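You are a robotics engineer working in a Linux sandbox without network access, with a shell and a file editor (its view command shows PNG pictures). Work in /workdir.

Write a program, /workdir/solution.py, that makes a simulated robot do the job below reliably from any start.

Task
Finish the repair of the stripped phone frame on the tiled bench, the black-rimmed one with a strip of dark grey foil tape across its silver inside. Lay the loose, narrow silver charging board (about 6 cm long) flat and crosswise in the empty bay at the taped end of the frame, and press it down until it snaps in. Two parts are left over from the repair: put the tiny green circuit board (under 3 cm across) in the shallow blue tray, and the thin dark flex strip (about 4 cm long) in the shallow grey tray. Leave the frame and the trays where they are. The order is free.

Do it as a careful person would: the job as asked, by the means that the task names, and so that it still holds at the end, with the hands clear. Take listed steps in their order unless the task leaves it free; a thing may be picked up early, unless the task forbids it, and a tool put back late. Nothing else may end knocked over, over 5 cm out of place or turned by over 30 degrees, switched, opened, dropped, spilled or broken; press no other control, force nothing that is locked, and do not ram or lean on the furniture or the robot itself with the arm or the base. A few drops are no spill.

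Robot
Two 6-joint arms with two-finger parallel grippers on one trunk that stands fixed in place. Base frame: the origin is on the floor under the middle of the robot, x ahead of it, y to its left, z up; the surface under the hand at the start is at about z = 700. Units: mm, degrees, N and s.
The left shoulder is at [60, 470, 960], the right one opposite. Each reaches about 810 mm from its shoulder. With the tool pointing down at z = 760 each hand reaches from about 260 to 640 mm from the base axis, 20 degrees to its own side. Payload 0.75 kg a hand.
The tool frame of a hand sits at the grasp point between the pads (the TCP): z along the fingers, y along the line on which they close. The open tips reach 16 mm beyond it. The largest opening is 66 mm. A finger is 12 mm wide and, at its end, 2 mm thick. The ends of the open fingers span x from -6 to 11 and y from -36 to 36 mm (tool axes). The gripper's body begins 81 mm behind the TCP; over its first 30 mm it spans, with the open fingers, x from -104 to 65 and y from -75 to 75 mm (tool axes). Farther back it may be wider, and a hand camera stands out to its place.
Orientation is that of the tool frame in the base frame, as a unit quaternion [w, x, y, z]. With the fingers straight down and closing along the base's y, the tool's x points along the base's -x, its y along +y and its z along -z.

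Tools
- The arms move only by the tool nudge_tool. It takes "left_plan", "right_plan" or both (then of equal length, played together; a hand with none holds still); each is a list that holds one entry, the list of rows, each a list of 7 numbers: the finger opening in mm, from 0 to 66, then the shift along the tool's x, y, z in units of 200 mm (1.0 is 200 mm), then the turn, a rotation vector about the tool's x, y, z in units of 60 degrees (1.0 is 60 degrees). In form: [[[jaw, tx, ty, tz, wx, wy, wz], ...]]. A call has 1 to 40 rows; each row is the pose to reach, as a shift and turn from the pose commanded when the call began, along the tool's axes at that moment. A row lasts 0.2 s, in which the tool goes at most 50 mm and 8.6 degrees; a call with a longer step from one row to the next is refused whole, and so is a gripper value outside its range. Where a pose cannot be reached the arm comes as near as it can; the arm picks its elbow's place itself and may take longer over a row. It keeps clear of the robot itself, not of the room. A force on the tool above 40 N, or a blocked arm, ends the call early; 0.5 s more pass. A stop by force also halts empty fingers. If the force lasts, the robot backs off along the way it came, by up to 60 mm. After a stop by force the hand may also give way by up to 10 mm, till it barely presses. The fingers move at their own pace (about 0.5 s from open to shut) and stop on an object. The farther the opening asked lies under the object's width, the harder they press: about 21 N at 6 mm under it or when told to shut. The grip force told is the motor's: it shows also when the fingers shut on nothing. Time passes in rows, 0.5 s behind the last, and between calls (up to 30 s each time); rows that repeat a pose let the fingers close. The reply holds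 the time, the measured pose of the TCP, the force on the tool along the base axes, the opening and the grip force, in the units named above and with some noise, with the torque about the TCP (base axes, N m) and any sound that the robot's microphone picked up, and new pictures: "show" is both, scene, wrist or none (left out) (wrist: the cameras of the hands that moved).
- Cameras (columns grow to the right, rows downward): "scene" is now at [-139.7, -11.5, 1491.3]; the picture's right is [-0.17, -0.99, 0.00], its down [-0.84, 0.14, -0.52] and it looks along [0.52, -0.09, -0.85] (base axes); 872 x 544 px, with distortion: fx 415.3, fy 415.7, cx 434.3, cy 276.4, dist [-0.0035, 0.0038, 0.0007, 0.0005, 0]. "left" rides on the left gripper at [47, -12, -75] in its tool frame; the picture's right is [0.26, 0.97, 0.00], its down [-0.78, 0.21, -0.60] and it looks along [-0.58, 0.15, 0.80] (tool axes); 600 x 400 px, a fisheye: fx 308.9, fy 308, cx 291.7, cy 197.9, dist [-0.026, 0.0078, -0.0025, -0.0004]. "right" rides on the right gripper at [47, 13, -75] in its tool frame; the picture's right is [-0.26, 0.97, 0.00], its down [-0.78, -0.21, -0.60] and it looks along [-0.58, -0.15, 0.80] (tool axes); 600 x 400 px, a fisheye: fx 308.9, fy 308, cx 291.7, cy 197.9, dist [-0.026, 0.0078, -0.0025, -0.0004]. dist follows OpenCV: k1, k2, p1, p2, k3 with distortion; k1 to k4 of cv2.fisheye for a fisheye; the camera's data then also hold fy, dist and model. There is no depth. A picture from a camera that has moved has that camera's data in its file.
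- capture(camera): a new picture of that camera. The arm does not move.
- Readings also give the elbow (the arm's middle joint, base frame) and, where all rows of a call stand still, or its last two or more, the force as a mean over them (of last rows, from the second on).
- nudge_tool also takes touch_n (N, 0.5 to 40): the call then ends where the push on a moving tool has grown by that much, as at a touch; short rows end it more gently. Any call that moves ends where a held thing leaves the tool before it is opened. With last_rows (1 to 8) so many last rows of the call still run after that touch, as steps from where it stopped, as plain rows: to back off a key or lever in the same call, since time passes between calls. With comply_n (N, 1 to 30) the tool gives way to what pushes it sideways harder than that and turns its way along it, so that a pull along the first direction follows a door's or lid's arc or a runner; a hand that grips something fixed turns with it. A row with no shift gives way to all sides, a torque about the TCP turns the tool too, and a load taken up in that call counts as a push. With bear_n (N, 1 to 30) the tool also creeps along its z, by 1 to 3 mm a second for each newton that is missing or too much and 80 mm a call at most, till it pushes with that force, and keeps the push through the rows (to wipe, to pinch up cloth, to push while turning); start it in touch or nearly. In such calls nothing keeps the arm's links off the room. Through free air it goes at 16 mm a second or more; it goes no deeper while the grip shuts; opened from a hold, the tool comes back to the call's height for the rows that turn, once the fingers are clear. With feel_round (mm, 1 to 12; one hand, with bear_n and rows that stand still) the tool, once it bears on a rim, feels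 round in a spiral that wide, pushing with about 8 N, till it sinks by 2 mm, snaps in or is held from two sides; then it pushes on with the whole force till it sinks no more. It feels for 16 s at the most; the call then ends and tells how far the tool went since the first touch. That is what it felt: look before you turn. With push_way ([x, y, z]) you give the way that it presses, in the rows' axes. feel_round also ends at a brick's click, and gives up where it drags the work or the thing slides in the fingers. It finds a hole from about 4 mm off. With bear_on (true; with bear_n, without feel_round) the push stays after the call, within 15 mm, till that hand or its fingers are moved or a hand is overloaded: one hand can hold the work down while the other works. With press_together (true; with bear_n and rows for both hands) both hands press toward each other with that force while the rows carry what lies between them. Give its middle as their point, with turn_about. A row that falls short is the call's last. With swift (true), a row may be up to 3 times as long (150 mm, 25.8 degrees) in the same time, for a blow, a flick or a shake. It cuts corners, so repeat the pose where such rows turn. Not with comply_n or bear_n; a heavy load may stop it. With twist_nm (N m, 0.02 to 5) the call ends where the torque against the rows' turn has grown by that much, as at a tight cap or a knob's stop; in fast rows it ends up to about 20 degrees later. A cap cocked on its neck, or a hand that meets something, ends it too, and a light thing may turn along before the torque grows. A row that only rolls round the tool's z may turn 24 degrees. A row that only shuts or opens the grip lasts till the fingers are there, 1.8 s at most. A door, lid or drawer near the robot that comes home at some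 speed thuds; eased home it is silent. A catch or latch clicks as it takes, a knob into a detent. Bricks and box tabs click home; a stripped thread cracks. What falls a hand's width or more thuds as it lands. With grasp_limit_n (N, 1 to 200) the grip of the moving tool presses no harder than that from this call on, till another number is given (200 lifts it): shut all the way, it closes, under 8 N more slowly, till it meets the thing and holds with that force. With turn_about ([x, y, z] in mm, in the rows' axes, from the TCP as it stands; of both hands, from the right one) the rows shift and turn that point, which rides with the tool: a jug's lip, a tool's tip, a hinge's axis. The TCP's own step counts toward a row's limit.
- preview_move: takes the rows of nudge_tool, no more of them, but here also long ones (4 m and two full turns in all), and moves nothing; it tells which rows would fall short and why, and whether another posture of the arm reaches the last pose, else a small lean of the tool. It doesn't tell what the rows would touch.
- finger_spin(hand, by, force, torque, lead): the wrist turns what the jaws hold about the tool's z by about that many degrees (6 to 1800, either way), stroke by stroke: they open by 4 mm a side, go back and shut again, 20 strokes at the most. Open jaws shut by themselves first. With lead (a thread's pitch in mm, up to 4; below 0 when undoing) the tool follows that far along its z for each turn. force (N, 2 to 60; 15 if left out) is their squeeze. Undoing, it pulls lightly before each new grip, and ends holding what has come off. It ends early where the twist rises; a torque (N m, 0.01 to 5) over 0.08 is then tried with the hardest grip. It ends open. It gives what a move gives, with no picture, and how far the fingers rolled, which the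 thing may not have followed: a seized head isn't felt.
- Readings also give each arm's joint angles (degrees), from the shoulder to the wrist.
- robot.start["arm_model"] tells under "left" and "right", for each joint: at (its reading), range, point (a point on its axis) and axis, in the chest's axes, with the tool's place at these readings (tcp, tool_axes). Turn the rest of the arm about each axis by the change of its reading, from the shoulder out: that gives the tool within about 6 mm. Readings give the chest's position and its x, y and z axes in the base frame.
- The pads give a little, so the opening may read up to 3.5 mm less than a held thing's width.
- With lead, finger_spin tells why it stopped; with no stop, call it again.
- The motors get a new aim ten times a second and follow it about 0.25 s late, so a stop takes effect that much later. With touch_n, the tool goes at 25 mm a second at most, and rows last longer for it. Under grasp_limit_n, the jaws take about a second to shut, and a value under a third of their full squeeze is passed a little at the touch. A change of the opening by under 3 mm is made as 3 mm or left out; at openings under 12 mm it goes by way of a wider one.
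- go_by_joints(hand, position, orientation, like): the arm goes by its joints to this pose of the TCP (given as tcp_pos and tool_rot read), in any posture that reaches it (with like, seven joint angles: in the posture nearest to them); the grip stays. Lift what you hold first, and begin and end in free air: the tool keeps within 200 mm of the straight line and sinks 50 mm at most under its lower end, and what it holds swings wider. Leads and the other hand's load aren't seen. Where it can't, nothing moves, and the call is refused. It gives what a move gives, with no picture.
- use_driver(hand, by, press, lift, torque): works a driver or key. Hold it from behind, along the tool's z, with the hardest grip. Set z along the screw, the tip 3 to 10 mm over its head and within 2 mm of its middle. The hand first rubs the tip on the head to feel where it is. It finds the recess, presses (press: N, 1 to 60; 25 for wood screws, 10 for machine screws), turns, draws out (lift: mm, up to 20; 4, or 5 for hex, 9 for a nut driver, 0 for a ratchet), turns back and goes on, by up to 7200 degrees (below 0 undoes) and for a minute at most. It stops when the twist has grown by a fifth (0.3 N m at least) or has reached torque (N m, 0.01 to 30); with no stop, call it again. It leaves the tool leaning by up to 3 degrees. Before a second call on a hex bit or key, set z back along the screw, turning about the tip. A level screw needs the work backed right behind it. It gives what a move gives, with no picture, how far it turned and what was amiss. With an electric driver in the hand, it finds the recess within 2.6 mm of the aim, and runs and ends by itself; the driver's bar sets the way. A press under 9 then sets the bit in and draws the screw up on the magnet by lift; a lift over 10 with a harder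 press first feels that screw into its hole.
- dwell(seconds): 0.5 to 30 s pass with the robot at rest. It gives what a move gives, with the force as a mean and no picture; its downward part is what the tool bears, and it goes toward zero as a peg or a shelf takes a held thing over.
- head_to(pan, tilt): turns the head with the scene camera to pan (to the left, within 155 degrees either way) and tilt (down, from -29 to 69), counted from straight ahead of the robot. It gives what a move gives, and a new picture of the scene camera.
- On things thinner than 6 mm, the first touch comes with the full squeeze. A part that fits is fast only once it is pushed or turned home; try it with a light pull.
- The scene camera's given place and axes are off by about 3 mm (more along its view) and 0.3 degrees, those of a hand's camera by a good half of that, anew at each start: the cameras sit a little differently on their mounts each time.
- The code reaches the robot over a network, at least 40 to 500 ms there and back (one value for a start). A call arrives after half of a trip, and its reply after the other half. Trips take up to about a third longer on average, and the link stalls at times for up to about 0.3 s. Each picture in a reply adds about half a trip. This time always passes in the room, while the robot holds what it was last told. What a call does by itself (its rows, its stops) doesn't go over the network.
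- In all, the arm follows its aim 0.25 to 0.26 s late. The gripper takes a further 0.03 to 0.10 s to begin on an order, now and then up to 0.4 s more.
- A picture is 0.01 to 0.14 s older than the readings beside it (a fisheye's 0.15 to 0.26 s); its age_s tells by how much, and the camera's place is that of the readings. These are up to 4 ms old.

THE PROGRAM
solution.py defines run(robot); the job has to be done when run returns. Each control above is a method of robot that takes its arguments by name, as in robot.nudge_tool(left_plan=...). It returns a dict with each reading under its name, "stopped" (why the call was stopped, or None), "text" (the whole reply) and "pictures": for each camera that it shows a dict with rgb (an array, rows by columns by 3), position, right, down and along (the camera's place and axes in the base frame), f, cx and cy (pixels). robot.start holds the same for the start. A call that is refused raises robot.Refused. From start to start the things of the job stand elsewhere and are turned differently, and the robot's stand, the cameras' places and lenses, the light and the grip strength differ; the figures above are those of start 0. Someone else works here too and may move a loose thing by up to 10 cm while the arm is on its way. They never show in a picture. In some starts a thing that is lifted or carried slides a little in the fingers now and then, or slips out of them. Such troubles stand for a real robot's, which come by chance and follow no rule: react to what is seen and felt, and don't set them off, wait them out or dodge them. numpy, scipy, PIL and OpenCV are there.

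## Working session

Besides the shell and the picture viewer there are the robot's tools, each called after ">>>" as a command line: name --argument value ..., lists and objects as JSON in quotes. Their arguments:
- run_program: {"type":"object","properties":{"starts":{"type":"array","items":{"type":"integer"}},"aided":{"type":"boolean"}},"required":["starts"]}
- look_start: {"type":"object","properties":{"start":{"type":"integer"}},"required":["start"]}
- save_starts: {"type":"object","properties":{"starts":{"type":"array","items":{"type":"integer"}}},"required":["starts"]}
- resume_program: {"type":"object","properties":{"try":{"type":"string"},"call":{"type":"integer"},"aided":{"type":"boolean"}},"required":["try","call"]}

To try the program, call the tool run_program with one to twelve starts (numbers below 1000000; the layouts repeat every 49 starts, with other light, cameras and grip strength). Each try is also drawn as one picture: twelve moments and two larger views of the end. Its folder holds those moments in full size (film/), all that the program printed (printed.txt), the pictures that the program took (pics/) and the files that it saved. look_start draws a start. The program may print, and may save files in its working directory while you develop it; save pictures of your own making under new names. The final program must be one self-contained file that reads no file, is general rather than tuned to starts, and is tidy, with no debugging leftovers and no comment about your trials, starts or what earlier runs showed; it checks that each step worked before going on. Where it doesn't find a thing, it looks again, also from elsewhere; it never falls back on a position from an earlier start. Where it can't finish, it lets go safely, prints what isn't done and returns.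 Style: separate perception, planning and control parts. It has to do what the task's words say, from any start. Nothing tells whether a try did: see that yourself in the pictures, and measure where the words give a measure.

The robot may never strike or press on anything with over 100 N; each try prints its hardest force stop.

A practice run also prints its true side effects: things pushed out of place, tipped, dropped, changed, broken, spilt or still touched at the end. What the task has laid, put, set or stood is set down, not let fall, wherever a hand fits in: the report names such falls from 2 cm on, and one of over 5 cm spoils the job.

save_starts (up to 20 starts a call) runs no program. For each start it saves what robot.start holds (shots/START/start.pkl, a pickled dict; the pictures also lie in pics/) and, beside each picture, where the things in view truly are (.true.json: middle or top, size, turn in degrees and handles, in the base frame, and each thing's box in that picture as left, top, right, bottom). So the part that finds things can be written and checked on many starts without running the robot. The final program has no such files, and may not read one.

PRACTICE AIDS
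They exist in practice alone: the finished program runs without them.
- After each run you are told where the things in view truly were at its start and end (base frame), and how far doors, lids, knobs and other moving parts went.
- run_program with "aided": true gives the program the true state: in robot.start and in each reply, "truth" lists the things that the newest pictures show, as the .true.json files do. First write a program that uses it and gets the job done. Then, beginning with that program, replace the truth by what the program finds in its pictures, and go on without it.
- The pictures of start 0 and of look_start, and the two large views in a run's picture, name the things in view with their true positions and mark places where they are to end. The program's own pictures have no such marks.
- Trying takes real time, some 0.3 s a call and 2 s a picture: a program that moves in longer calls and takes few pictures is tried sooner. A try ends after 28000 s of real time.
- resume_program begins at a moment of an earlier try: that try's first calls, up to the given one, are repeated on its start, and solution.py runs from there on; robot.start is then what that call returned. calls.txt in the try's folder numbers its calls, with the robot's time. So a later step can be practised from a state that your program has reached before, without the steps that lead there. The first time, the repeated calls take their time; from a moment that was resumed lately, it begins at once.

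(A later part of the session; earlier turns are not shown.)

>>> run_program --starts '[20,24,12,25,3]' --aided true

```text
start 20: the program ran to its end; ended at 784 s after 258 calls; force stops 0; side effects: none; picture: runs/046_start20/film.png
truly, at the start (base frame, mm): stripped phone frame middle [482.0, -67.0, 703.0], turned -29.0 degrees; small circuit board middle [366.0, 178.0, 701.0], turned 122.0 degrees; board tray top [487.0, 183.0, 702.0], turned -93.0 degrees; black flex strip middle [333.0, -238.0, 701.0], turned 67.0 degrees; scrap tray top [471.0, -360.0, 702.0], turned 109.0 degrees; charging board middle [370.0, 80.0, 702.0], turned -90.0 degrees; grey scrap tray middle [471.0, -360.0, 712.0], turned 109.0 degrees; blue board tray middle [487.0, 183.0, 712.0], turned -93.0 degrees; foil tape tail middle [458.0, -31.0, 702.0], turned to 0.2 degrees (shut 0.0, open 100.0); foil tape tail middle [451.0, -45.0, 702.0], turned to -0.2 degrees (shut 0.0, open 100.0); foil tape strip middle [441.0, -63.0, 702.0], turned -29.0 degrees; gold phone back cover middle [809.0, -268.0, 961.0], turned -147.0 degrees; dark phone frame middle [821.0, -292.0, 955.0], turned -152.0 degrees; narrow charger lead tip middle [593.0, -493.0, 703.0], turned 179.0 degrees; wide charger lead tip middle [659.0, -468.0, 703.0], turned 135.0 degrees; empty red can middle [566.0, 404.0, 768.0], turned -132.0 degrees
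truly, at the end (base frame, mm): stripped phone frame middle [477.0, -68.0, 703.0], turned -28.0 degrees; small circuit board middle [366.0, 178.0, 701.0], turned 122.0 degrees; board tray top [487.0, 183.0, 702.0], turned -93.0 degrees; black flex strip middle [333.0, -238.0, 701.0], turned 67.0 degrees; scrap tray top [471.0, -360.0, 702.0], turned 109.0 degrees; empty red can middle [566.0, 404.0, 768.0], turned -132.0 degrees; blue board tray middle [487.0, 183.0, 712.0], turned -93.0 degrees; grey scrap tray middle [471.0, -360.0, 712.0], turned 109.0 degrees; foil tape strip middle [436.0, -64.0, 702.0], turned -28.0 degrees; charging board middle [422.0, -38.0, 704.0], turned -28.0 degrees; foil tape tail middle [445.0, -46.0, 702.0], turned to -0.2 degrees (shut 0.0, open 100.0); foil tape tail middle [453.0, -32.0, 702.0], turned to 0.2 degrees (shut 0.0, open 100.0); gold phone back cover middle [809.0, -268.0, 961.0], turned -147.0 degrees; white backlight panel middle [667.0, 276.0, 713.0], turned -128.0 degrees
truly, parts that move: foil tape tail turns from 0 (shut) to 100 (open) degrees: 0.2 at the start, 0.2 to 0.3 on the way, 0.2 at the end; foil tape tail turns from 0 (shut) to 100 (open) degrees: -0.2 at the start, -0.2 to -0.2 on the way, -0.2 at the end; far board catch slides from 0 (shut) to 1 (open) mm: -0 at the start, -0 to -0 on the way, -0 at the end; near board catch slides from 0 (shut) to 1 (open) mm: -0 at the start, -0 to 0.2 on the way, -0 at the end; foil tape tail turns from 0 (shut) to 100 (open) degrees: -0.2 at the start, -0.2 to -0.2 on the way, -0.2 at the end; curved tweezers arm turns from 0 (shut) to 4 (open) degrees: -0 at the start, -0 to -0 on the way, -0 at the end; foil tape tail turns from 0 (shut) to 100 (open) degrees: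 0.2 at the start, 0.2 to 0.2 on the way, 0.2 at the end; foil tape tail turns from 0 (shut) to 100 (open) degrees: -0.2 at the start, -0.2 to -0.2 on the way, -0.2 at the end
None

start 24: the program ran to its end; ended at 1060 s after 375 calls; force stops 0; side effects: none; picture: runs/046_start24/film.png
truly, at the start (base frame, mm): stripped phone frame middle [520.0, -75.0, 703.0], turned 38.0 degrees; small circuit board middle [413.0, 120.0, 701.0], turned 104.0 degrees; board tray top [536.0, 160.0, 702.0], turned 79.0 degrees; black flex strip middle [378.0, -249.0, 701.0], turned -35.0 degrees; scrap tray top [555.0, -319.0, 702.0], turned 154.0 degrees; grey scrap tray middle [555.0, -319.0, 712.0], turned 154.0 degrees; foil tape strip middle [500.0, -111.0, 702.0], turned 38.0 degrees; foil tape tail middle [487.0, -95.0, 702.0], turned to -0.2 degrees (shut 0.0, open 100.0); foil tape tail middle [478.0, -82.0, 702.0], turned to 0.2 degrees (shut 0.0, open 100.0); charging board middle [420.0, 80.0, 702.0], turned -90.0 degrees; blue board tray middle [536.0, 160.0, 712.0], turned 79.0 degrees; wide charger lead tip middle [709.0, -468.0, 703.0], turned 135.0 degrees; steel alcohol dish middle [482.0, -652.0, 716.0], turned -90.0 degrees
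truly, at the end (base frame, mm): stripped phone frame middle [520.0, -83.0, 703.0], turned 41.0 degrees; small circuit board middle [413.0, 120.0, 701.0], turned 104.0 degrees; board tray top [536.0, 160.0, 702.0], turned 79.0 degrees; black flex strip middle [378.0, -249.0, 701.0], turned -35.0 degrees; scrap tray top [555.0, -319.0, 702.0], turned 154.0 degrees; charging board middle [473.0, -124.0, 704.0], turned 42.0 degrees; grey scrap tray middle [555.0, -319.0, 712.0], turned 154.0 degrees; foil tape strip middle [502.0, -118.0, 702.0], turned 42.0 degrees; blue board tray middle [536.0, 160.0, 712.0], turned 79.0 degrees; foil tape tail middle [489.0, -103.0, 702.0], turned to -0.0 degrees (shut 0.0, open 100.0); empty red can middle [616.0, 404.0, 768.0], turned -132.0 degrees; foil tape tail middle [478.0, -91.0, 702.0], turned to -0.0 degrees (shut 0.0, open 100.0)
truly, parts that move: foil tape tail turns from 0 (shut) to 100 (open) degrees: -0.2 at the start, -1.4 to -0.2 on the way, -1.4 at the end; foil tape tail turns from 0 (shut) to 100 (open) degrees: 0.2 at the start, 0.2 to 0.4 on the way, 0.4 at the end; far board catch slides from 0 (shut) to 1 (open) mm: -0 at the start, -0 to 0.1 on the way, -0 at the end; near board catch slides from 0 (shut) to 1 (open) mm: -0 at the start, -0 to -0 on the way, -0 at the end; foil tape tail turns from 0 (shut) to 100 (open) degrees: -0.7 at the start, -0.7 to -0.7 on the way, -0.7 at the end; foil tape tail turns from 0 (shut) to 100 (open) degrees: 0.8 at the start, 0.8 to 0.8 on the way, 0.8 at the end; foil tape tail turns from 0 (shut) to 100 (open) degrees: 1.6 at the start, 1.6 to 1.9 on the way, 1.9 at the end; foil tape tail turns from 0 (shut) to 100 (open) degrees: -1.6 at the start, -1.7 to -0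 on the way, -0 at the end
None

start 12: the program ran to its end; ended at 435 s after 132 calls; force stops 0; side effects: none; picture: runs/046_start12/film.png
truly, at the start (base frame, mm): stripped phone frame middle [497.0, -127.0, 703.0], turned -43.0 degrees; small circuit board middle [372.0, 161.0, 701.0], turned 61.0 degrees; board tray top [550.0, 120.0, 702.0], turned -90.0 degrees; black flex strip middle [317.0, -293.0, 701.0], turned -85.0 degrees; scrap tray top [484.0, -334.0, 702.0], turned -78.0 degrees; grey scrap tray middle [484.0, -334.0, 712.0], turned -78.0 degrees; foil tape strip middle [458.0, -113.0, 702.0], turned -43.0 degrees; foil tape tail middle [472.0, -98.0, 702.0], turned to -0.2 degrees (shut 0.0, open 100.0); foil tape tail middle [483.0, -87.0, 702.0], turned to 0.2 degrees (shut 0.0, open 100.0); charging board middle [420.0, 30.0, 702.0], turned -90.0 degrees; blue board tray middle [550.0, 120.0, 712.0], turned -90.0 degrees; narrow charger lead tip middle [643.0, -543.0, 703.0], turned 179.0 degrees; gold phone back cover middle [859.0, -318.0, 961.0], turned -147.0 degrees; dark phone frame middle [871.0, -342.0, 955.0], turned -152.0 degrees; wide charger lead tip middle [709.0, -518.0, 703.0], turned 135.0 degrees; empty red can middle [616.0, 354.0, 768.0], turned -132.0 degrees
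truly, at the end (base frame, mm): stripped phone frame middle [494.0, -130.0, 703.0], turned -42.0 degrees; small circuit board middle [372.0, 161.0, 701.0], turned 61.0 degrees; board tray top [550.0, 120.0, 702.0], turned -90.0 degrees; black flex strip middle [317.0, -293.0, 701.0], turned -85.0 degrees; scrap tray top [484.0, -334.0, 702.0], turned -78.0 degrees; grey scrap tray middle [484.0, -334.0, 712.0], turned -78.0 degrees; empty red can middle [616.0, 354.0, 768.0], turned -132.0 degrees; foil tape strip middle [455.0, -116.0, 702.0], turned -42.0 degrees; charging board middle [448.0, -88.0, 704.0], turned -42.0 degrees; foil tape tail middle [469.0, -101.0, 702.0], turned to -0.2 degrees (shut 0.0, open 100.0); foil tape tail middle [479.0, -89.0, 702.0], turned to 0.2 degrees (shut 0.0, open 100.0); blue board tray middle [550.0, 120.0, 712.0], turned -90.0 degrees
truly, parts that move: foil tape tail turns from 0 (shut) to 100 (open) degrees: -0.2 at the start, -0.2 to -0.2 on the way, -0.2 at the end; foil tape tail turns from 0 (shut) to 100 (open) degrees: 0.2 at the start, 0.2 to 0.2 on the way, 0.2 at the end; far board catch slides from 0 (shut) to 1 (open) mm: -0 at the start, -0 to 0.8 on the way, -0 at the end; near board catch slides from 0 (shut) to 1 (open) mm: -0 at the start, -0 to 0.8 on the way, -0 at the end; foil tape tail turns from 0 (shut) to 100 (open) degrees: 0.2 at the start, 0.2 to 0.2 on the way, 0.2 at the end; foil tape tail turns from 0 (shut) to 100 (open) degrees: -0.2 at the start, -0.2 to -0.2 on the way, -0.2 at the end; foil tape tail turns from 0 (shut) to 100 (open) degrees: -0.2 at the start, -0.2 to -0.2 on the way, -0.2 at the end; foil tape tail turns from 0 (shut) to 100 (open) degrees: 0.2 at the start, 0.2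 to 0.2 on the way, 0.2 at the end
None

start 25: the program ran to its end; ended at 1391 s after 292 calls; force stops 0; side effects: none; picture: runs/046_start25/film.png
truly, at the start (base frame, mm): stripped phone frame middle [483.0, 56.0, 703.0], turned -91.0 degrees; small circuit board middle [254.0, 255.0, 701.0], turned -22.0 degrees; board tray top [500.0, 270.0, 702.0], turned -90.0 degrees; black flex strip middle [288.0, -127.0, 701.0], turned 55.0 degrees; scrap tray top [492.0, -220.0, 702.0], turned -69.0 degrees; blue board tray middle [500.0, 270.0, 712.0], turned -90.0 degrees; charging board middle [370.0, 180.0, 702.0], turned -90.0 degrees; grey scrap tray middle [492.0, -220.0, 712.0], turned -69.0 degrees; foil tape strip middle [468.0, 94.0, 702.0], turned -91.0 degrees; empty red can middle [566.0, 504.0, 768.0], turned -132.0 degrees; foil tape tail middle [488.0, 94.0, 702.0], turned to -0.2 degrees (shut 0.0, open 100.0); foil tape tail middle [504.0, 94.0, 702.0], turned to 0.2 degrees (shut 0.0, open 100.0); white backlight panel middle [667.0, 376.0, 713.0], turned -128.0 degrees; small ivory phone shell middle [679.0, 351.0, 709.0], turned -95.0 degrees; half-peeled display middle [692.0, 404.0, 712.0], turned -122.0 degrees; white tablet back cover middle [681.0, 422.0, 707.0], turned -89.0 degrees
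truly, at the end (base frame, mm): stripped phone frame middle [483.0, 55.0, 703.0], turned -91.0 degrees; small circuit board middle [254.0, 255.0, 701.0], turned -22.0 degrees; board tray top [500.0, 270.0, 702.0], turned -90.0 degrees; black flex strip middle [288.0, -127.0, 701.0], turned 55.0 degrees; scrap tray top [492.0, -220.0, 702.0], turned -69.0 degrees; grey scrap tray middle [492.0, -220.0, 712.0], turned -69.0 degrees; blue board tray middle [500.0, 270.0, 712.0], turned -90.0 degrees; near board catch middle [451.0, 118.0, 703.0], slid to -0.0 (shut 0.0, open 1.0); charging board middle [507.0, 136.0, 702.0], turned -96.0 degrees; foil tape strip middle [467.0, 94.0, 702.0], turned -91.0 degrees; far board catch middle [515.0, 118.0, 703.0], slid to -0.0 (shut 0.0, open 1.0); foil tape tail middle [487.0, 93.0, 702.0], turned to -0.2 degrees (shut 0.0, open 100.0); foil tape tail middle [503.0, 93.0, 702.0], turned to 0.2 degrees (shut 0.0, open 100.0); empty red can middle [566.0, 504.0, 768.0], turned -132.0 degrees; narrow charger lead tip middle [593.0, -393.0, 703.0], turned 179.0 degrees; gold phone back cover middle [809.0, -168.0, 961.0], turned -147.0 degrees
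truly, parts that move: foil tape tail turns from 0 (shut) to 100 (open) degrees: -0.2 at the start, -0.2 to -0.2 on the way, -0.2 at the end; foil tape tail turns from 0 (shut) to 100 (open) degrees: 0.2 at the start, 0.2 to 0.2 on the way, 0.2 at the end; near board catch slides from 0 (shut) to 1 (open) mm: -0 at the start, -0 to -0 on the way, -0 at the end; far board catch slides from 0 (shut) to 1 (open) mm: -0 at the start, -0 to -0 on the way, -0 at the end; curved tweezers arm turns from 0 (shut) to 4 (open) degrees: -0 at the start, -0 to -0 on the way, -0 at the end; pliers handle turns from 0 (shut) to 38 (open) degrees: 0 at the start, 0 to 0 on the way, 0 at the end; foil tape tail turns from 0 (shut) to 100 (open) degrees: 0.2 at the start, -0.2 to 0.2 on the way, 0.2 at the end; foil tape tail turns from 0 (shut) to 100 (open) degrees: -0.2 at the start, -0.2 to -0.2 on the way, -0.2 at the end
dropped

start 3: the program ran to its end; ended at 423 s after 122 calls; force stops 0; side effects: none; picture: runs/046_start3/film.png
truly, at the start (base frame, mm): stripped phone frame middle [425.0, 24.0, 703.0], turned -17.0 degrees; small circuit board middle [371.0, 284.0, 701.0], turned -152.0 degrees; board tray top [500.0, 270.0, 702.0], turned -90.0 degrees; black flex strip middle [280.0, -149.0, 701.0], turned 126.0 degrees; scrap tray top [412.0, -234.0, 702.0], turned 3.0 degrees; charging board middle [370.0, 180.0, 702.0], turned -90.0 degrees; blue board tray middle [500.0, 270.0, 712.0], turned -90.0 degrees; foil tape tail middle [394.0, 54.0, 702.0], turned to 0.2 degrees (shut 0.0, open 100.0); foil tape tail middle [390.0, 39.0, 702.0], turned to -0.2 degrees (shut 0.0, open 100.0); near board catch middle [356.0, 12.0, 703.0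], slid to -0.0 (shut 0.0, open 1.0); foil tape strip middle [384.0, 20.0, 702.0], turned -17.0 degrees; empty red can middle [566.0, 504.0, 768.0], turned -132.0 degrees; grey scrap tray middle [412.0, -234.0, 712.0], turned 3.0 degrees; white backlight panel middle [667.0, 376.0, 713.0], turned -128.0 degrees; small ivory phone shell middle [679.0, 351.0, 709.0], turned -95.0 degrees; black phone back cover middle [709.0, 317.0, 702.0], turned -52.0 degrees
truly, at the end (base frame, mm): stripped phone frame middle [424.0, 25.0, 703.0], turned -17.0 degrees; small circuit board middle [371.0, 284.0, 701.0], turned -152.0 degrees; board tray top [500.0, 270.0, 702.0], turned -90.0 degrees; black flex strip middle [280.0, -149.0, 701.0], turned 126.0 degrees; scrap tray top [412.0, -234.0, 702.0], turned 3.0 degrees; grey scrap tray middle [412.0, -234.0, 712.0], turned 3.0 degrees; blue board tray middle [500.0, 270.0, 712.0], turned -90.0 degrees; far board catch middle [374.0, 74.0, 703.0], slid to -0.0 (shut 0.0, open 1.0); foil tape tail middle [394.0, 56.0, 702.0], turned to 0.2 degrees (shut 0.0, open 100.0); charging board middle [365.0, 44.0, 704.0], turned -18.0 degrees; foil tape tail middle [389.0, 40.0, 702.0], turned to -0.2 degrees (shut 0.0, open 100.0); empty red can middle [566.0, 504.0, 768.0], turned -132.0 degrees; foil tape strip middle [383.0, 21.0, 702.0], turned -17.0 degrees; near board catch middle [355.0, 13.0, 703.0], slid to -0.0 (shut 0.0, open 1.0); narrow charger lead tip middle [593.0, -393.0, 703.0], turned 179.0 degrees; gold phone back cover middle [809.0, -168.0, 961.0], turned -147.0 degrees
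truly, parts that move: foil tape tail turns from 0 (shut) to 100 (open) degrees: 0.2 at the start, 0.2 to 0.2 on the way, 0.2 at the end; foil tape tail turns from 0 (shut) to 100 (open) degrees: -0.2 at the start, -0.2 to -0.2 on the way, -0.2 at the end; near board catch slides from 0 (shut) to 1 (open) mm: -0 at the start, -0 to -0 on the way, -0 at the end; far board catch slides from 0 (shut) to 1 (open) mm: -0 at the start, -0 to -0 on the way, -0 at the end; foil tape tail turns from 0 (shut) to 100 (open) degrees: 0.2 at the start, 0.2 to 0.2 on the way, 0.2 at the end; foil tape tail turns from 0 (shut) to 100 (open) degrees: -0.2 at the start, -0.2 to -0.2 on the way, -0.2 at the end; foil tape tail turns from 0 (shut) to 100 (open) degrees: 0.2 at the start, 0.2 to 0.2 on the way, 0.2 at the end; foil tape tail turns from 0 (shut) to 100 (open) degrees: -0.2 at the start, -0.2 to -0.2 on the way, -0.2 at the end
None
```

```bash
cd /workdir; wc -l src/*; cat src/g_job.py
```

```text
    63 src/a_head.py
   181 src/b_shapes.py
   493 src/c_percept.py
   116 src/d_kin.py
   405 src/e_plan.py
   198 src/f_control.py
   506 src/g_job.py
  1962 total
# ------------------------------------------------------------------ the job

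SIDES = {"left": 1, "right": -1}
WIDE = 66.0
ATTEMPTS = 8   # at each of the three parts
SHOVES = 14    # to get a thin part over the bench's edge
SEATED = 0.9   # the most by which an end of the charging board may be felt to stand over its seat
FLAT = 1.2     # the most by which its middle may be seen to


class Job:
    """The steps of the repair, each checked by what the cameras and the fingers tell."""

    def __init__(self, robot):
        self.robot, self.world = robot, World()
        self.arms = {side: Arm(robot, side) for side in SIDES}
        self.chains = {side: arm.chain for side, arm in self.arms.items()}
        self.carried = None   # the hold on the part in hand, and a safe place to lay it down
        for arm in self.arms.values():
            arm.engage()

    # ---- getting about

    def travel(self, arm, tip, rot):
        """Go to a pose over whatever lies between, and no higher than need be with a part in hand."""
        points, pace, ignore = hand_points(max(arm.jaw, arm.gap)), 20.0, ()
        height = 14 if np.linalg.norm(tip - arm.tip) < 80 else 70
        if self.carried and self.carried[0].side == arm.side:
            hold, source = self.carried
            at, facing = hold.pose(source)
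            load = (source.shape.corners() @ yawed(source.yaw).T + source.origin - at) @ facing
            points, height, pace, ignore = np.vstack([points, load]), min(height, 22), 10.0, (source.shape.thing,)
        for corner, facing in plan_travel(self.world, arm.chain, arm.joints, tip, rot, height, points, ignore):
            if not arm.is_at(corner, facing, 4.0, 4.0):
                arm.move(corner, facing, pace if np.linalg.norm(corner - arm.tip) > 40 else 7.0)

    def hover(self, arm, tip, rot):
        """Go to a pose, open the fingers as wide as there is room for, and take a picture."""
        rooms = {jaw: self.world.room(tip + hand_points(jaw) @ rot.T) for jaw in (WIDE, 45.0, 30.0, 15.0)}
        jaw = next(jaw for jaw, room in rooms.items() if room >= min(6.0, rooms[15.0]))
        arm.jaw = min(arm.jaw, jaw)
        self.travel(arm, tip, rot)
        arm.jaw = jaw
        return arm.look()

    def park(self, arm):
        """Take a hand out of the other one's way and out of the head camera's view."""
        spot = np.array([380.0, SIDES[arm.side] * 260.0, BENCH_Z + 340])
        if np.linalg.norm(arm.tip - spot) > 30:
            if arm.tip[2] < BENCH_Z + 160:
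                arm.move(np.r_[arm.tip[:2], BENCH_Z + 170], arm.rot, 20.0)
            arm.move(spot, hand_rotation(0), 30.0)

    def take_turn(self, side):
        for other in self.arms.values():
            if other.side != side:
                self.park(other)
        return self.arms[side]

    # ---- finding things

    def overview(self, pan=0.0):
        """Look over the bench with the head camera; give each thing's likely places."""
        for arm in self.arms.values():
            self.park(arm)
        picture = Picture(self.robot.head_to(pan=pan, tilt=54.0)["pictures"]["scene"])
        self.world.cans = find_cans(picture) or self.world.cans
        likely = survey(picture)
        for shape, places in likely.items():
            if places and (shape in LARGE or shape not in self.world.places):
                self.world.note(places[0])
        return likely

    def locate(self, arm, picture, known, radius, ground=BENCH):
        """Where a hand's picture shows a thing near a known place, or None. It may jut over the bench's edge."""
        def possible(place):
            turned = abs(wrap(place.yaw - known.yaw)) > 60
            return self.world.is_free(place) and not (known is self.world.places.get(FRAME) and turned)

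        place = arm.eye.locate(picture, known, radius, possible, ground)
        if place is None and self.world.edge is not None and known.x < self.world.edge + 25:
            place = arm.eye.locate(picture.inside(self.world.edge), known, radius, possible, ground)
        return place

    def locate_by_frame(self, arm, picture, known, radius):
        """Where a hand's picture shows the charging board on the frame or leaning on it, or None."""
        with suppress(Lost):   # the board may hide too much of it
            self.see(arm, FRAME, 25, picture)
        return locate_on_frame(picture, known.origin, radius)

    def see(self, arm, shape, radius, picture=None, ground=BENCH):
        """Find a thing again in the hand's picture, within radius of where it was."""
        picture, known = picture or arm.look(), self.world.places[shape]
        by_frame = shape is BOARD and self.world.frame_gap(known) < 8
        place = None if by_frame and known.z > BENCH_Z else self.locate(arm, picture, known, radius, ground)
        if place is None and by_frame:
            place = self.locate_by_frame(arm, picture, known, min(radius, 40))
        if place is None:
            raise Lost(shape)
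        self.world.note(place)
        trace("saw", place, terr(arm, place))
        return place

    def hints(self, shape):
        """Where to look for a lost thing: where it was, where the head camera suggests, then everywhere."""
        if shape in self.world.places:
            yield self.world.places[shape]
        if shape is BOARD and FRAME in self.world.places and shape in self.world.places:
            yield from (Place(shape, *self.world.places[FRAME].point(x)[:2], 0.0) for x in (-60, 0, 60))
        for pan in (0.0, 20.0):
            yield from self.overview(pan)[shape][:2]
        for y, x in product((-320, -160, 0, 160, 320), (300, 480)):
            yield Place(shape, x, y, 0.0)

    def search(self, hint, heights):
        """Look around a hint with a hand's camera: on the frame, the bench and in the trays. None if nothing shows."""
        arm, places = self.take_turn("left" if hint.y > 0 else "right"), self.world.places
        picture = self.hover(arm, *plan_view(self.world, arm.chain, hint.origin, heights))
        near = [shape for shape in LARGE if hint.shape not in LARGE and shape in places and places[shape].clearance(hint.origin) < 60]
        for z, ground in [(BENCH_Z, BENCH)] + [(BENCH_Z + TRAY_FLOOR, tray.paint[-1][1]) for tray in near if tray in TRAYS]:
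            if place := self.locate(arm, picture, replace(hint, z=z), 130, ground):
                return place
        return self.locate_by_frame(arm, picture, hint, 50) if hint.shape is BOARD and FRAME in near else None

    def find(self, shape):
        """Search for a thing until a hand's camera shows it, and a small one again from close by."""
        for hint in self.hints(shape):
            place = self.search(hint, (90, 170))
            if place and shape not in LARGE:
                place = self.search(place, (45, 90, 170))
            if place:
                self.world.note(place)
                trace("found", place, [terr(arm, place) for arm in self.arms.values()])
                return
        raise Trouble(f"the {shape.name} is nowhere to be seen")

    def find_edge(self, side):
        """Look for the bench's front edge with a hand's camera, unless it is known."""
        for y in (180.0, 260.0, 100.0):
            if self.world.edge is None:
                arm = self.take_turn(side)
                picture = self.hover(arm, np.array([285.0, SIDES[side] * y, BENCH_Z + 90]), hand_rotation(0.0, -35.0))
                nearest = min([self.world.places[shape].x - 40 for shape in LARGE if shape in self.world.places] + [400.0])
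                self.world.edge = arm.eye.bench_edge(picture, 170.0, nearest)
        if self.world.edge is None:
            raise Trouble("the bench's front edge is nowhere to be seen")

    # ---- taking and setting down

    def approach(self, part, goals, ignore):
        """Bring the best hand over a part; give its hold, the goal, and whether that is only a stop on the way."""
        for _ in range(4):
            planned = self.world.places[part]
            cost, hold, goal = plan_transfer(self.world, self.chains, planned, goals, ignore)
            relay = False
            if cost > 2 * RELAY_COST:
                self.find_edge(plan_side(self.chains, planned))
                stops = relay_goals(self.world, self.chains, part, goals, ignore)
                detour = plan_transfer(self.world, self.chains, planned, stops, ignore)
                if relay := detour[0] + RELAY_COST < cost:
                    cost, hold, goal = detour
            if hold is None:
                raise Trouble(f"neither hand can take the {part.name} to its place")
            trace("PLAN", cost, relay, hold, goal)
            self.world.tried.append((hold, planned))
            arm = self.take_turn(hold.side)
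            tip, rot = hold.pose(planned)
            place = self.see(arm, part, 130, self.hover(arm, tip + 40 * UP, rot))
            if is_near(place, planned, 25, 15):
                return hold, goal, relay
        raise Trouble(f"the {part.name} does not stay in its place")

    def close_in(self, part, hold):
        """From above a part, bring the open fingers down around it by sight."""
        arm = self.arms[hold.side]
        arm.jaw = hold.jaw
        tip, rot = hold.pose(self.world.places[part])
        arm.move(tip + 6 * UP, rot, 4.0)
        for _ in range(4):
            with suppress(Lost):   # from so near the fingers may hide it
                tip, rot = hold.pose(self.see(arm, part, 6))
            if arm.is_at(tip + 5 * UP, rot, 0.9, 2.5):
                break
            arm.settle(tip + 5 * UP, rot, 0.6, 2.0)
        arm.touch_down(tip - 1.5 * UP, rot)
        trace("down", arm.tip - tip, turn_vector(arm.rot @ rot.T), arm.force)

    def holding(self):
        """Whether the fingers press on something as wide as the part. The grip may slacken for a moment."""
        hold = self.carried[0]
        arm = self.arms[hold.side]
        for _ in range(2):
            if arm.squeeze > 2.5 and max(arm.jaw + 0.3, hold.grip.width - 3.5) < arm.gap < hold.grip.width + 3:
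                return True
            arm.play([arm.aim])
        return False

    def check_grip(self):
        arm = self.arms[self.carried[0].side]
        trace("grip", arm.gap, arm.squeeze, tinfo(arm, self.carried[1].shape))
        if not self.holding():
            raise Trouble(f"the fingers do not hold the {self.carried[1].shape.name}")

    def pick(self, part, goals, ignore=()):
        """Pinch a part where it lies, with a hold that suits one of the goals; by way of a stop on the bench if need be."""
        for _ in range(3):
            hold, goal, relay = self.approach(part, goals, ignore)
            arm, (tip, rot) = self.arms[hold.side], hold.pose(self.world.places[part])
            self.see(arm, part, 12, self.hover(arm, tip + 16 * UP, rot))
            self.close_in(part, hold)
            self.carried = (hold, self.world.places[part])
            arm.pinch(hold.grip.width, 6.0 if part is BOARD else 3.0)
            self.check_grip()
            arm.rise(12.0, 3.0)
            self.check_grip()
            if not relay:
                return goal
            self.set_down(goal)
        raise Trouble(f"neither hand can take the {part.name} to its place")

    def set_down(self, goal):
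        """Lay the part in hand down at goal and let go."""
        hold = self.carried[0]
        arm, (tip, rot) = self.arms[hold.side], hold.pose(goal)
        self.travel(arm, tip + 14 * UP, rot)
        self.check_grip()
        arm.touch_down(tip - 5.5 * UP, rot, 3.0)
        trace("set down", arm.tip - tip, arm.force, tinfo(arm, goal.shape))
        arm.rise(2.0, 1.0)   # so that the opening fingers do not drag a tray along
        self.world.note(goal)
        self.let_go()

    def let_go(self, rise=30.0):
        hold, self.carried = self.carried[0], None
        arm = self.arms[hold.side]
        arm.grip(hold.jaw)
        arm.rise(rise, 5.0)

    # ---- the left-over parts

    def inspect_near_edge(self, planner, part, expected):
        """See the edge and a part near it in one picture. Where it is expected, the part may be too much in the shade."""
        arm = self.take_turn(planner.side)
        planner.choose_lean(arm.eye.read_pose)
        picture = self.hover(arm, *planner.view(self.world.places[part]))
        for first in (True, False):
            edge = arm.eye.bench_edge(picture, self.world.edge - 22, self.world.edge + 22)
            if edge is None:
                self.world.edge = None
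                raise Trouble("the bench's front edge is not where it was")
            self.world.edge = edge
            if first:
                try:
                    self.see(arm, part, 12, picture.inside(edge))
                except Lost:
                    trace("UNSEEN", tinfo(arm, part))
                    if not expected:
                        raise
        trace("EDGE", self.world.edge, "lean", planner.lean, "inside", self.world.places[part].x - self.world.edge, tinfo(arm, part))

    def shove(self, part, shove, look):
        """Turn a part between loose fingers or drag it under shut ones; with look, see it again just before."""
        hold, goal = shove.hold, shove.goal
        arm, place = self.take_turn(hold.side), self.world.places[part]
        trace("SHOVE", hold, goal)
        if look:
            tip, rot = hold.pose(place)
            seen = self.see(arm, part, 20, self.hover(arm, tip + 14 * UP, rot))
            if seen.shape is not place.shape or not is_near(seen, place, 8, 12):
                return
            place = seen
        tip, rot = hold.pose(place)
        arm.jaw = hold.jaw if shove.gap else 0.0
        arm.move(tip + 6 * UP, rot, 4.0)
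        arm.settle(tip + 5 * UP, rot, 0.7, 2.0)
        arm.touch_down(tip - 2 * UP, rot)
        trace("down", arm.tip - tip, turn_vector(arm.rot @ rot.T), arm.force)
        if shove.gap:
            arm.grip(shove.gap)
            arm.twist(shove.sweep)
            arm.grip(hold.jaw)
        else:
            start = arm.tip
            arm.slide(start + goal.origin - place.origin, rot, 4.0)
            goal = Place(place.shape, *(place.origin + arm.tip - start)[:2], place.yaw)
            trace("touch z", arm.tip[2] - tip[2])
            arm.eye.correct(2, np.clip(tip[2] - arm.tip[2], -3.0, 3.0), 0.3)
        self.world.note(goal)
        arm.rise(14.0)
        trace("shoved", goal, terr(arm, goal))

    def work_to_edge(self, planner, part):
        """Shove a thin part, looking after each shove, till it juts squarely over the bench's edge."""
        arm, place = self.take_turn(planner.side), self.world.places[part]
        planner.choose_lean(arm.eye.read_pose)
        self.see(arm, part, 130, self.hover(arm, np.r_[max(place.x, 265.0), place.y, BENCH_Z + 45], hand_rotation(0.0, -12.0)))
        outward = False
        for count in range(SHOVES):
            if planner.is_near(self.world.places[part]):
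                self.inspect_near_edge(planner, part, outward)
            elif count:
                self.see(arm, part, 25, self.hover(arm, arm.tip, arm.rot))
            place = self.world.places[part]
            if place.shape not in OVERHANGS:
                raise Trouble(f"the {part.name} stands on its edge")
            shove = planner.next_step(place, count < 5)
            if shove is None:
                return
            arm, outward = self.arms[shove.hold.side], shove.goal.x < planner.waiting_x - 10
            self.shove(part, shove, not outward and place.x > self.world.edge + 25)
        raise Trouble(f"the {part.name} does not come to lie right at the bench's edge")

    def take_at_edge(self, planner, part):
        """Pinch the end of a part that juts over the edge, and bring it back over the bench."""
        place = self.world.places[part]
        hold = planner.bite(place)
        arm, (tip, rot) = self.arms[hold.side], hold.pose(place)
        arm.jaw = hold.jaw
        for spot in (tip - out * heading(0.0) for out in (0.0, 1.5, 3.0)):
            arm.move(spot + 8 * UP, rot, 4.0)
            arm.settle(spot + 7 * UP, rot, 0.7, 1.5)
            arm.move(spot + 0.3 * UP, rot, 1.5)
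            arm.settle(spot, rot, 0.9, 0.5)
            trace("BITE", arm.miss(spot, rot), arm.force, tinfo(arm, part))
            if arm.is_at(spot, rot, 2.5, 1.2):
                break
        else:
            raise Trouble("the fingers do not get down beside the bench's edge")
        self.carried = (replace(hold, grip=replace(hold.grip, z=0.0)), replace(place, x=max(planner.waiting_x, 265.0)))
        arm.grip(hold.grip.width - 3.0)
        self.check_grip()
        arm.rise(BITE + 4.0, 2.0)
        arm.move(hold.pose(self.carried[1])[0] + (BITE + 7.0) * UP, rot, 8.0)
        self.check_grip()

    def in_tray(self, part, tray):
        return self.world.places[tray].clearance(self.world.places[part].origin) < -12

    def sort(self, part, tray):
        """Put a left-over part in its tray."""
        if self.in_tray(part, tray):
            return
        place, goals = self.world.places[part], tray_goals(part, self.world.places[tray])
        if place.shape in OVERHANGS and place.z == BENCH_Z:
            planner = EdgePlanner(self.world, self.chains, plan_side(self.chains, self.world.places[tray]), tray)
            self.find_edge(planner.side)
            self.work_to_edge(planner, part)
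            self.take_at_edge(planner, part)
            goal = plan_goal(self.world, self.chains[planner.side], *self.carried, goals, (part,))[1]
            if goal is None:
                raise Trouble(f"the {tray.name} is out of reach")
        else:
            goal = self.pick(part, goals)
        arm = self.arms[self.carried[0].side]
        self.set_down(goal)
        self.see(arm, part, 40, self.hover(arm, arm.tip, arm.rot), tray.paint[-1][1])
        self.overview()
        if not self.in_tray(part, tray):
            raise Trouble(f"the {part.name} is not in the {tray.name}")

    # ---- the charging board

    def sight_bay(self, arm, board, radius):
        """See the board in the hand and the frame in one picture; give the place of the board's seat."""
        picture = arm.look()
        self.check_grip()
        if not board.follow(arm.eye, picture):
            raise Trouble("the charging board does not show in the hand")
        bay = bay_place(self.see(arm, FRAME, radius, picture))
        trace("over bay", bay.local(board.pose(arm.tip, arm.rot)[1]), wrap(yaw_of(board.pose(arm.tip, arm.rot)[0]) - bay.yaw), tr(arm))
        return bay

    def lay_board(self):
        """Take the charging board by its socket, set it on the catches by sight and push it in."""
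        bay = self.pick(BOARD, [(0.0, bay_place(self.world.places[FRAME]))], (FRAME,))
        hold, source = self.carried
        arm, board = self.arms[hold.side], BoardInHand(source, *hold.pose(source))
        board.follow(arm.eye, arm.look())
        self.travel(arm, *board.hand_pose(bay, 22.0))
        bay = self.sight_bay(arm, board, 110)
        for count in range(6):
            arm.move(*board.hand_pose(bay, 11.0), 4.0)
            bay = self.sight_bay(arm, board, 10)
            arm.settle(*board.hand_pose(bay, 10.0), 1.0, 2.2)
            arm.lower(*board.hand_pose(bay, 5.5))
            bay = self.sight_bay(arm, board, 10)
            along, across, _ = np.abs(bay.local(board.pose(arm.tip, arm.rot)[1]))
            if along < 1.2 and across < 1.5:
                break
            arm.rise(6.0, 2.0)
        try:
            arm.lower(*board.hand_pose(bay, 1.5))
            arm.press(24.0)
            trace("pressed", arm.miss(*board.hand_pose(bay, 0)), arm.force, tr(arm))
        finally:
            self.world.note(bay)
            self.let_go(16.0)
        self.check_bay(arm)

    def check_bay(self, arm):
        self.see(arm, BOARD, 25, self.hover(arm, arm.tip, arm.rot))
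        if not self.in_bay():
            raise Trouble("the charging board does not lie in the bay")

    def in_bay(self, rise=np.inf):
        """Whether the charging board was last seen in the bay, no higher than rise over its seat."""
        bay, board = bay_place(self.world.places[FRAME]), self.world.places[BOARD]
        along, across, height = bay.local(board.origin)
        trace("inspect", bay.local(board.origin), wrap(board.yaw - bay.yaw))
        return abs(along) < 2.2 and abs(across) < 3.2 and height < rise and abs(wrap(board.yaw - bay.yaw)) < 7

    def snapped(self):
        """Whether the charging board has been heard to snap in, and not to pop out again."""
        return sum(arm.snaps for arm in self.arms.values()) > 0

    def touch(self, arm, tip, rot):
        """Set the shut fingertips down on a point."""
        arm.jaw = 0.0
        arm.move(tip + 9 * UP, rot, 6.0)
        arm.settle(tip + 8 * UP, rot, 0.8, 2.0)
        arm.touch_down(tip - 3 * UP, rot, 2.5)

    def press_end(self, grips, force):
        """Press one end of the charging board under its catch; tell how high it then stands over its seat."""
        hold, beside = plan_press(self.world, self.chains, bay_place(self.world.places[FRAME]), grips,
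                                  lambda side, tip, rot: self.arms[side].miss(tip, rot))
        arm = self.take_turn(hold.side)
        tip, rot = hold.pose(bay_place(self.world.places[FRAME]))
        bay = bay_place(self.see(arm, FRAME, 25, self.hover(arm, tip + 16 * UP, rot)))
        self.touch(arm, *beside.pose(bay))
        floor = arm.miss(*beside.pose(bay))[2]
        arm.rise(12.0)
        self.touch(arm, *hold.pose(bay))
        trace("on end", hold, beside.grip.x, beside.grip.y, floor, floor - arm.miss(*hold.pose(bay))[2], arm.force, tr(arm))
        arm.press(force)
        height = floor - arm.miss(*hold.pose(bay))[2]
        trace("pressed end", height, arm.miss(*hold.pose(bay))[:2], arm.force, tr(arm))
        arm.rise(14.0)
        self.check_bay(arm)
        return height

    def fit_board(self, board, frame):
        """Lay the charging board in the bay and press it home. If it neither snaps nor sinks, lay it afresh."""
        for count in range(3):
            if not self.snapped() and (count or not self.in_bay()):
                self.lay_board()
            high = BOARD_ENDS
            for force in (26.0, 32.0):
                high = [end for end in high if not (self.snapped() and self.in_bay(FLAT)) and self.press_end(end, force) > SEATED]
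            if self.snapped() or not high:
                return
        raise Trouble(f"the {board.name} does not snap into the {frame.name}")

    # ---- the whole

    def recover(self):
        """Lay down what is still in hand where it came from, and get the hands off the bench."""
        if self.carried and self.holding():
            self.set_down(self.carried[1])
        elif self.carried:
            hold, source = self.carried
            self.world.note(replace(source, x=self.arms[hold.side].tip[0], y=self.arms[hold.side].tip[1]))
            self.let_go()
        for arm in self.arms.values():
            if arm.tip[2] < BENCH_Z + 12:
                arm.rise(20.0)

    def carry_out(self, step, part, home):
        """Do a step, looking afresh and trying again where it fails; give what went wrong last, if it never worked."""
        lost = None
        for _ in range(ATTEMPTS):
            try:
                self.recover()
                if lost is None:
                    self.overview()
                    lost = [shape for shape in (home, part) if shape not in self.world.places]
                while lost:
                    self.find(lost[0])
                    del lost[0]
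                step(part, home)
                return None
            except Exception as trouble:
                trace("TROUBLE", repr(trouble) if isinstance(trouble, Trouble) else __import__("traceback").format_exc())
                reason = str(trouble)
                if lost == []:
                    lost = list(dict.fromkeys([getattr(trouble, "shape", part), part]))
        return reason

    def withdraw(self):
        """Let go of anything in hand, and take both hands away from the bench."""
        for _ in range(ATTEMPTS):
            with suppress(Trouble, self.robot.Refused):
                self.recover()
                for arm in self.arms.values():
                    self.park(arm)
                return
        print("Not done: the hands are not clear of the bench.")


def work(robot):
    job = Job(robot)
    for step, part, home in ((job.fit_board, BOARD, FRAME), (job.sort, STRIP, GREY_TRAY), (job.sort, GREEN, BLUE_TRAY)):
        reason = job.carry_out(step, part, home)
        if reason is not None:
            print(f"Not done: putting the {part.name} in the {home.name} ({reason}).")
    job.withdraw()
```

```bash
cd /workdir; cat dev/say.sh; cat dev/ck.py; python3 dev/ck.py 046; cat build.sh; cat dev/main.py
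```

```text
#!/bin/sh
# say.sh RUN_START [grep -v pattern]
d=$(python3 -c "import glob;a='$1'.split('_');print(sorted(glob.glob(f'/workdir/runs/{int(a[0]):03d}_'+(f'start{a[1]}' if len(a)>1 else '*')))[0])")
grep -v "${2:-survey\|likeness\|\] move\|locate\|settled\|creep\|\] edge\|\] down}" $d/say.txt | sed -e 's/np.float64(\([^)]*\))/\1/g' -e 's/\([0-9]\.[0-9]\)[0-9]\{3,\}/\1/g' -e "s/Hold(side='\(.\)[a-z]*', grip=Grip(x=[^,]*, y=[^,]*, z=[^,]*, yaw=\([^,]*\), width=\([^,]*\),[^)]*)/\1 g\2 w\3/" -e 's/  */ /g' | cut -c1-170
# end state of each start of a run from the logged truth
import sys,glob,pickle,re,numpy as np
for d in sorted(glob.glob(f'/workdir/runs/{int(sys.argv[1]):03d}_*'),key=lambda s:int(s.split('start')[1])):
    L=pickle.load(open(d+'/log.pkl','rb')); T={}; snaps=[]
    for i,(n,kw,r) in enumerate(L):
        tt={t['name']:t for t in r.get('truth',[])}
        if 'charging board' in tt and 'stripped phone frame' in tt: pair=tt['charging board'],tt['stripped phone frame']
        T.update(tt)
        if r.get('heard'): snaps.append((i,r['heard']))
    s=f"{d.split('start')[1]:>3} t{L[-1][2]['time']:.0f} heard {snaps}"
    if T:
        b,f=pair; a=np.radians(f['yaw']); v=np.array(b['centre'])-f['centre']
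        s+=f" board({v[0]*np.cos(a)+v[1]*np.sin(a)+62.5:.1f},{-v[0]*np.sin(a)+v[1]*np.cos(a):.1f}) {b['foot_top_z']} t{b['tilt']} strip t{T['black flex strip']['tilt']} green t{T['small circuit board']['tilt']}"
    print(s,open(d+'/printed.txt').read().strip()[:200])
    for l in open(d+'/say.txt'):
        if 'TROUBLE' in l or 'UNSEEN' in l: print('      ',l.strip()[:120])
  3 t423 heard [(115, 'snap')] board(0.5,0.9) [702.0, 706.0] t0 strip t0 green t0 None
       [27] TROUBLE Trouble('dropped')
       [65] TROUBLE Trouble('dropped')
 12 t434 heard [(127, 'snap')] board(0.2,0.4) [702.0, 706.0] t0 strip t0 green t0 None
       [34] TROUBLE Trouble('dropped')
       [65] TROUBLE Trouble('dropped')
       [75] TROUBLE Lost('the charging board is not where it was')
 20 t784 heard [(252, 'snap')] board(-0.1,0.7) [702.0, 706.0] t0 strip t0 green t0 None
       [27] TROUBLE Trouble('dropped')
       [64] TROUBLE Trouble('dropped')
       [132] TROUBLE Trouble('the fingers do not hold the charging board')
       [199] TROUBLE Trouble('the fingers do not hold the charging board')
 24 t1060 heard [(369, 'snap')] board(0.1,-0.1) [702.0, 706.0] t0 strip t0 green t0 None
       [25] TROUBLE Trouble('the left arm was stopped: stopped in row 4 (left hand): the held thing left the tool; the commande
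       [88] TROUBLE Trouble('dropped')
       [122] TROUBLE Trouble('the fingers do not hold the charging board')
       [153] TROUBLE Trouble('dropped')
       [254] TROUBLE Trouble('the charging board does not lie in the bay')
       [314] TROUBLE Trouble('the charging board does not lie in the bay')
 25 t1391 heard [] board(-18.9,22.6) [700.0, 704.0] t0 strip t0 green t0 dropped
       [26] TROUBLE Trouble('dropped')
       [52] TROUBLE Traceback (most recent call last):
       [58] TROUBLE Lost('the charging board is not where it was')
       [110] TROUBLE Trouble('the charging board is nowhere to be seen')
       [159] TROUBLE Trouble('the charging board is nowhere to be seen')
       [210] TROUBLE Trouble('the charging board is nowhere to be seen')
       [264] TROUBLE Trouble('the charging board is nowhere to be seen')
       [287] TROUBLE Trouble('dropped')
#!/bin/sh
cd /workdir; cat src/[a-g]_*.py dev/dbg.py $1 > solution.py; python3 -m py_compile solution.py
def run(robot):
    robot=Spy(robot)
    try: work(robot)
    finally: dump()
```

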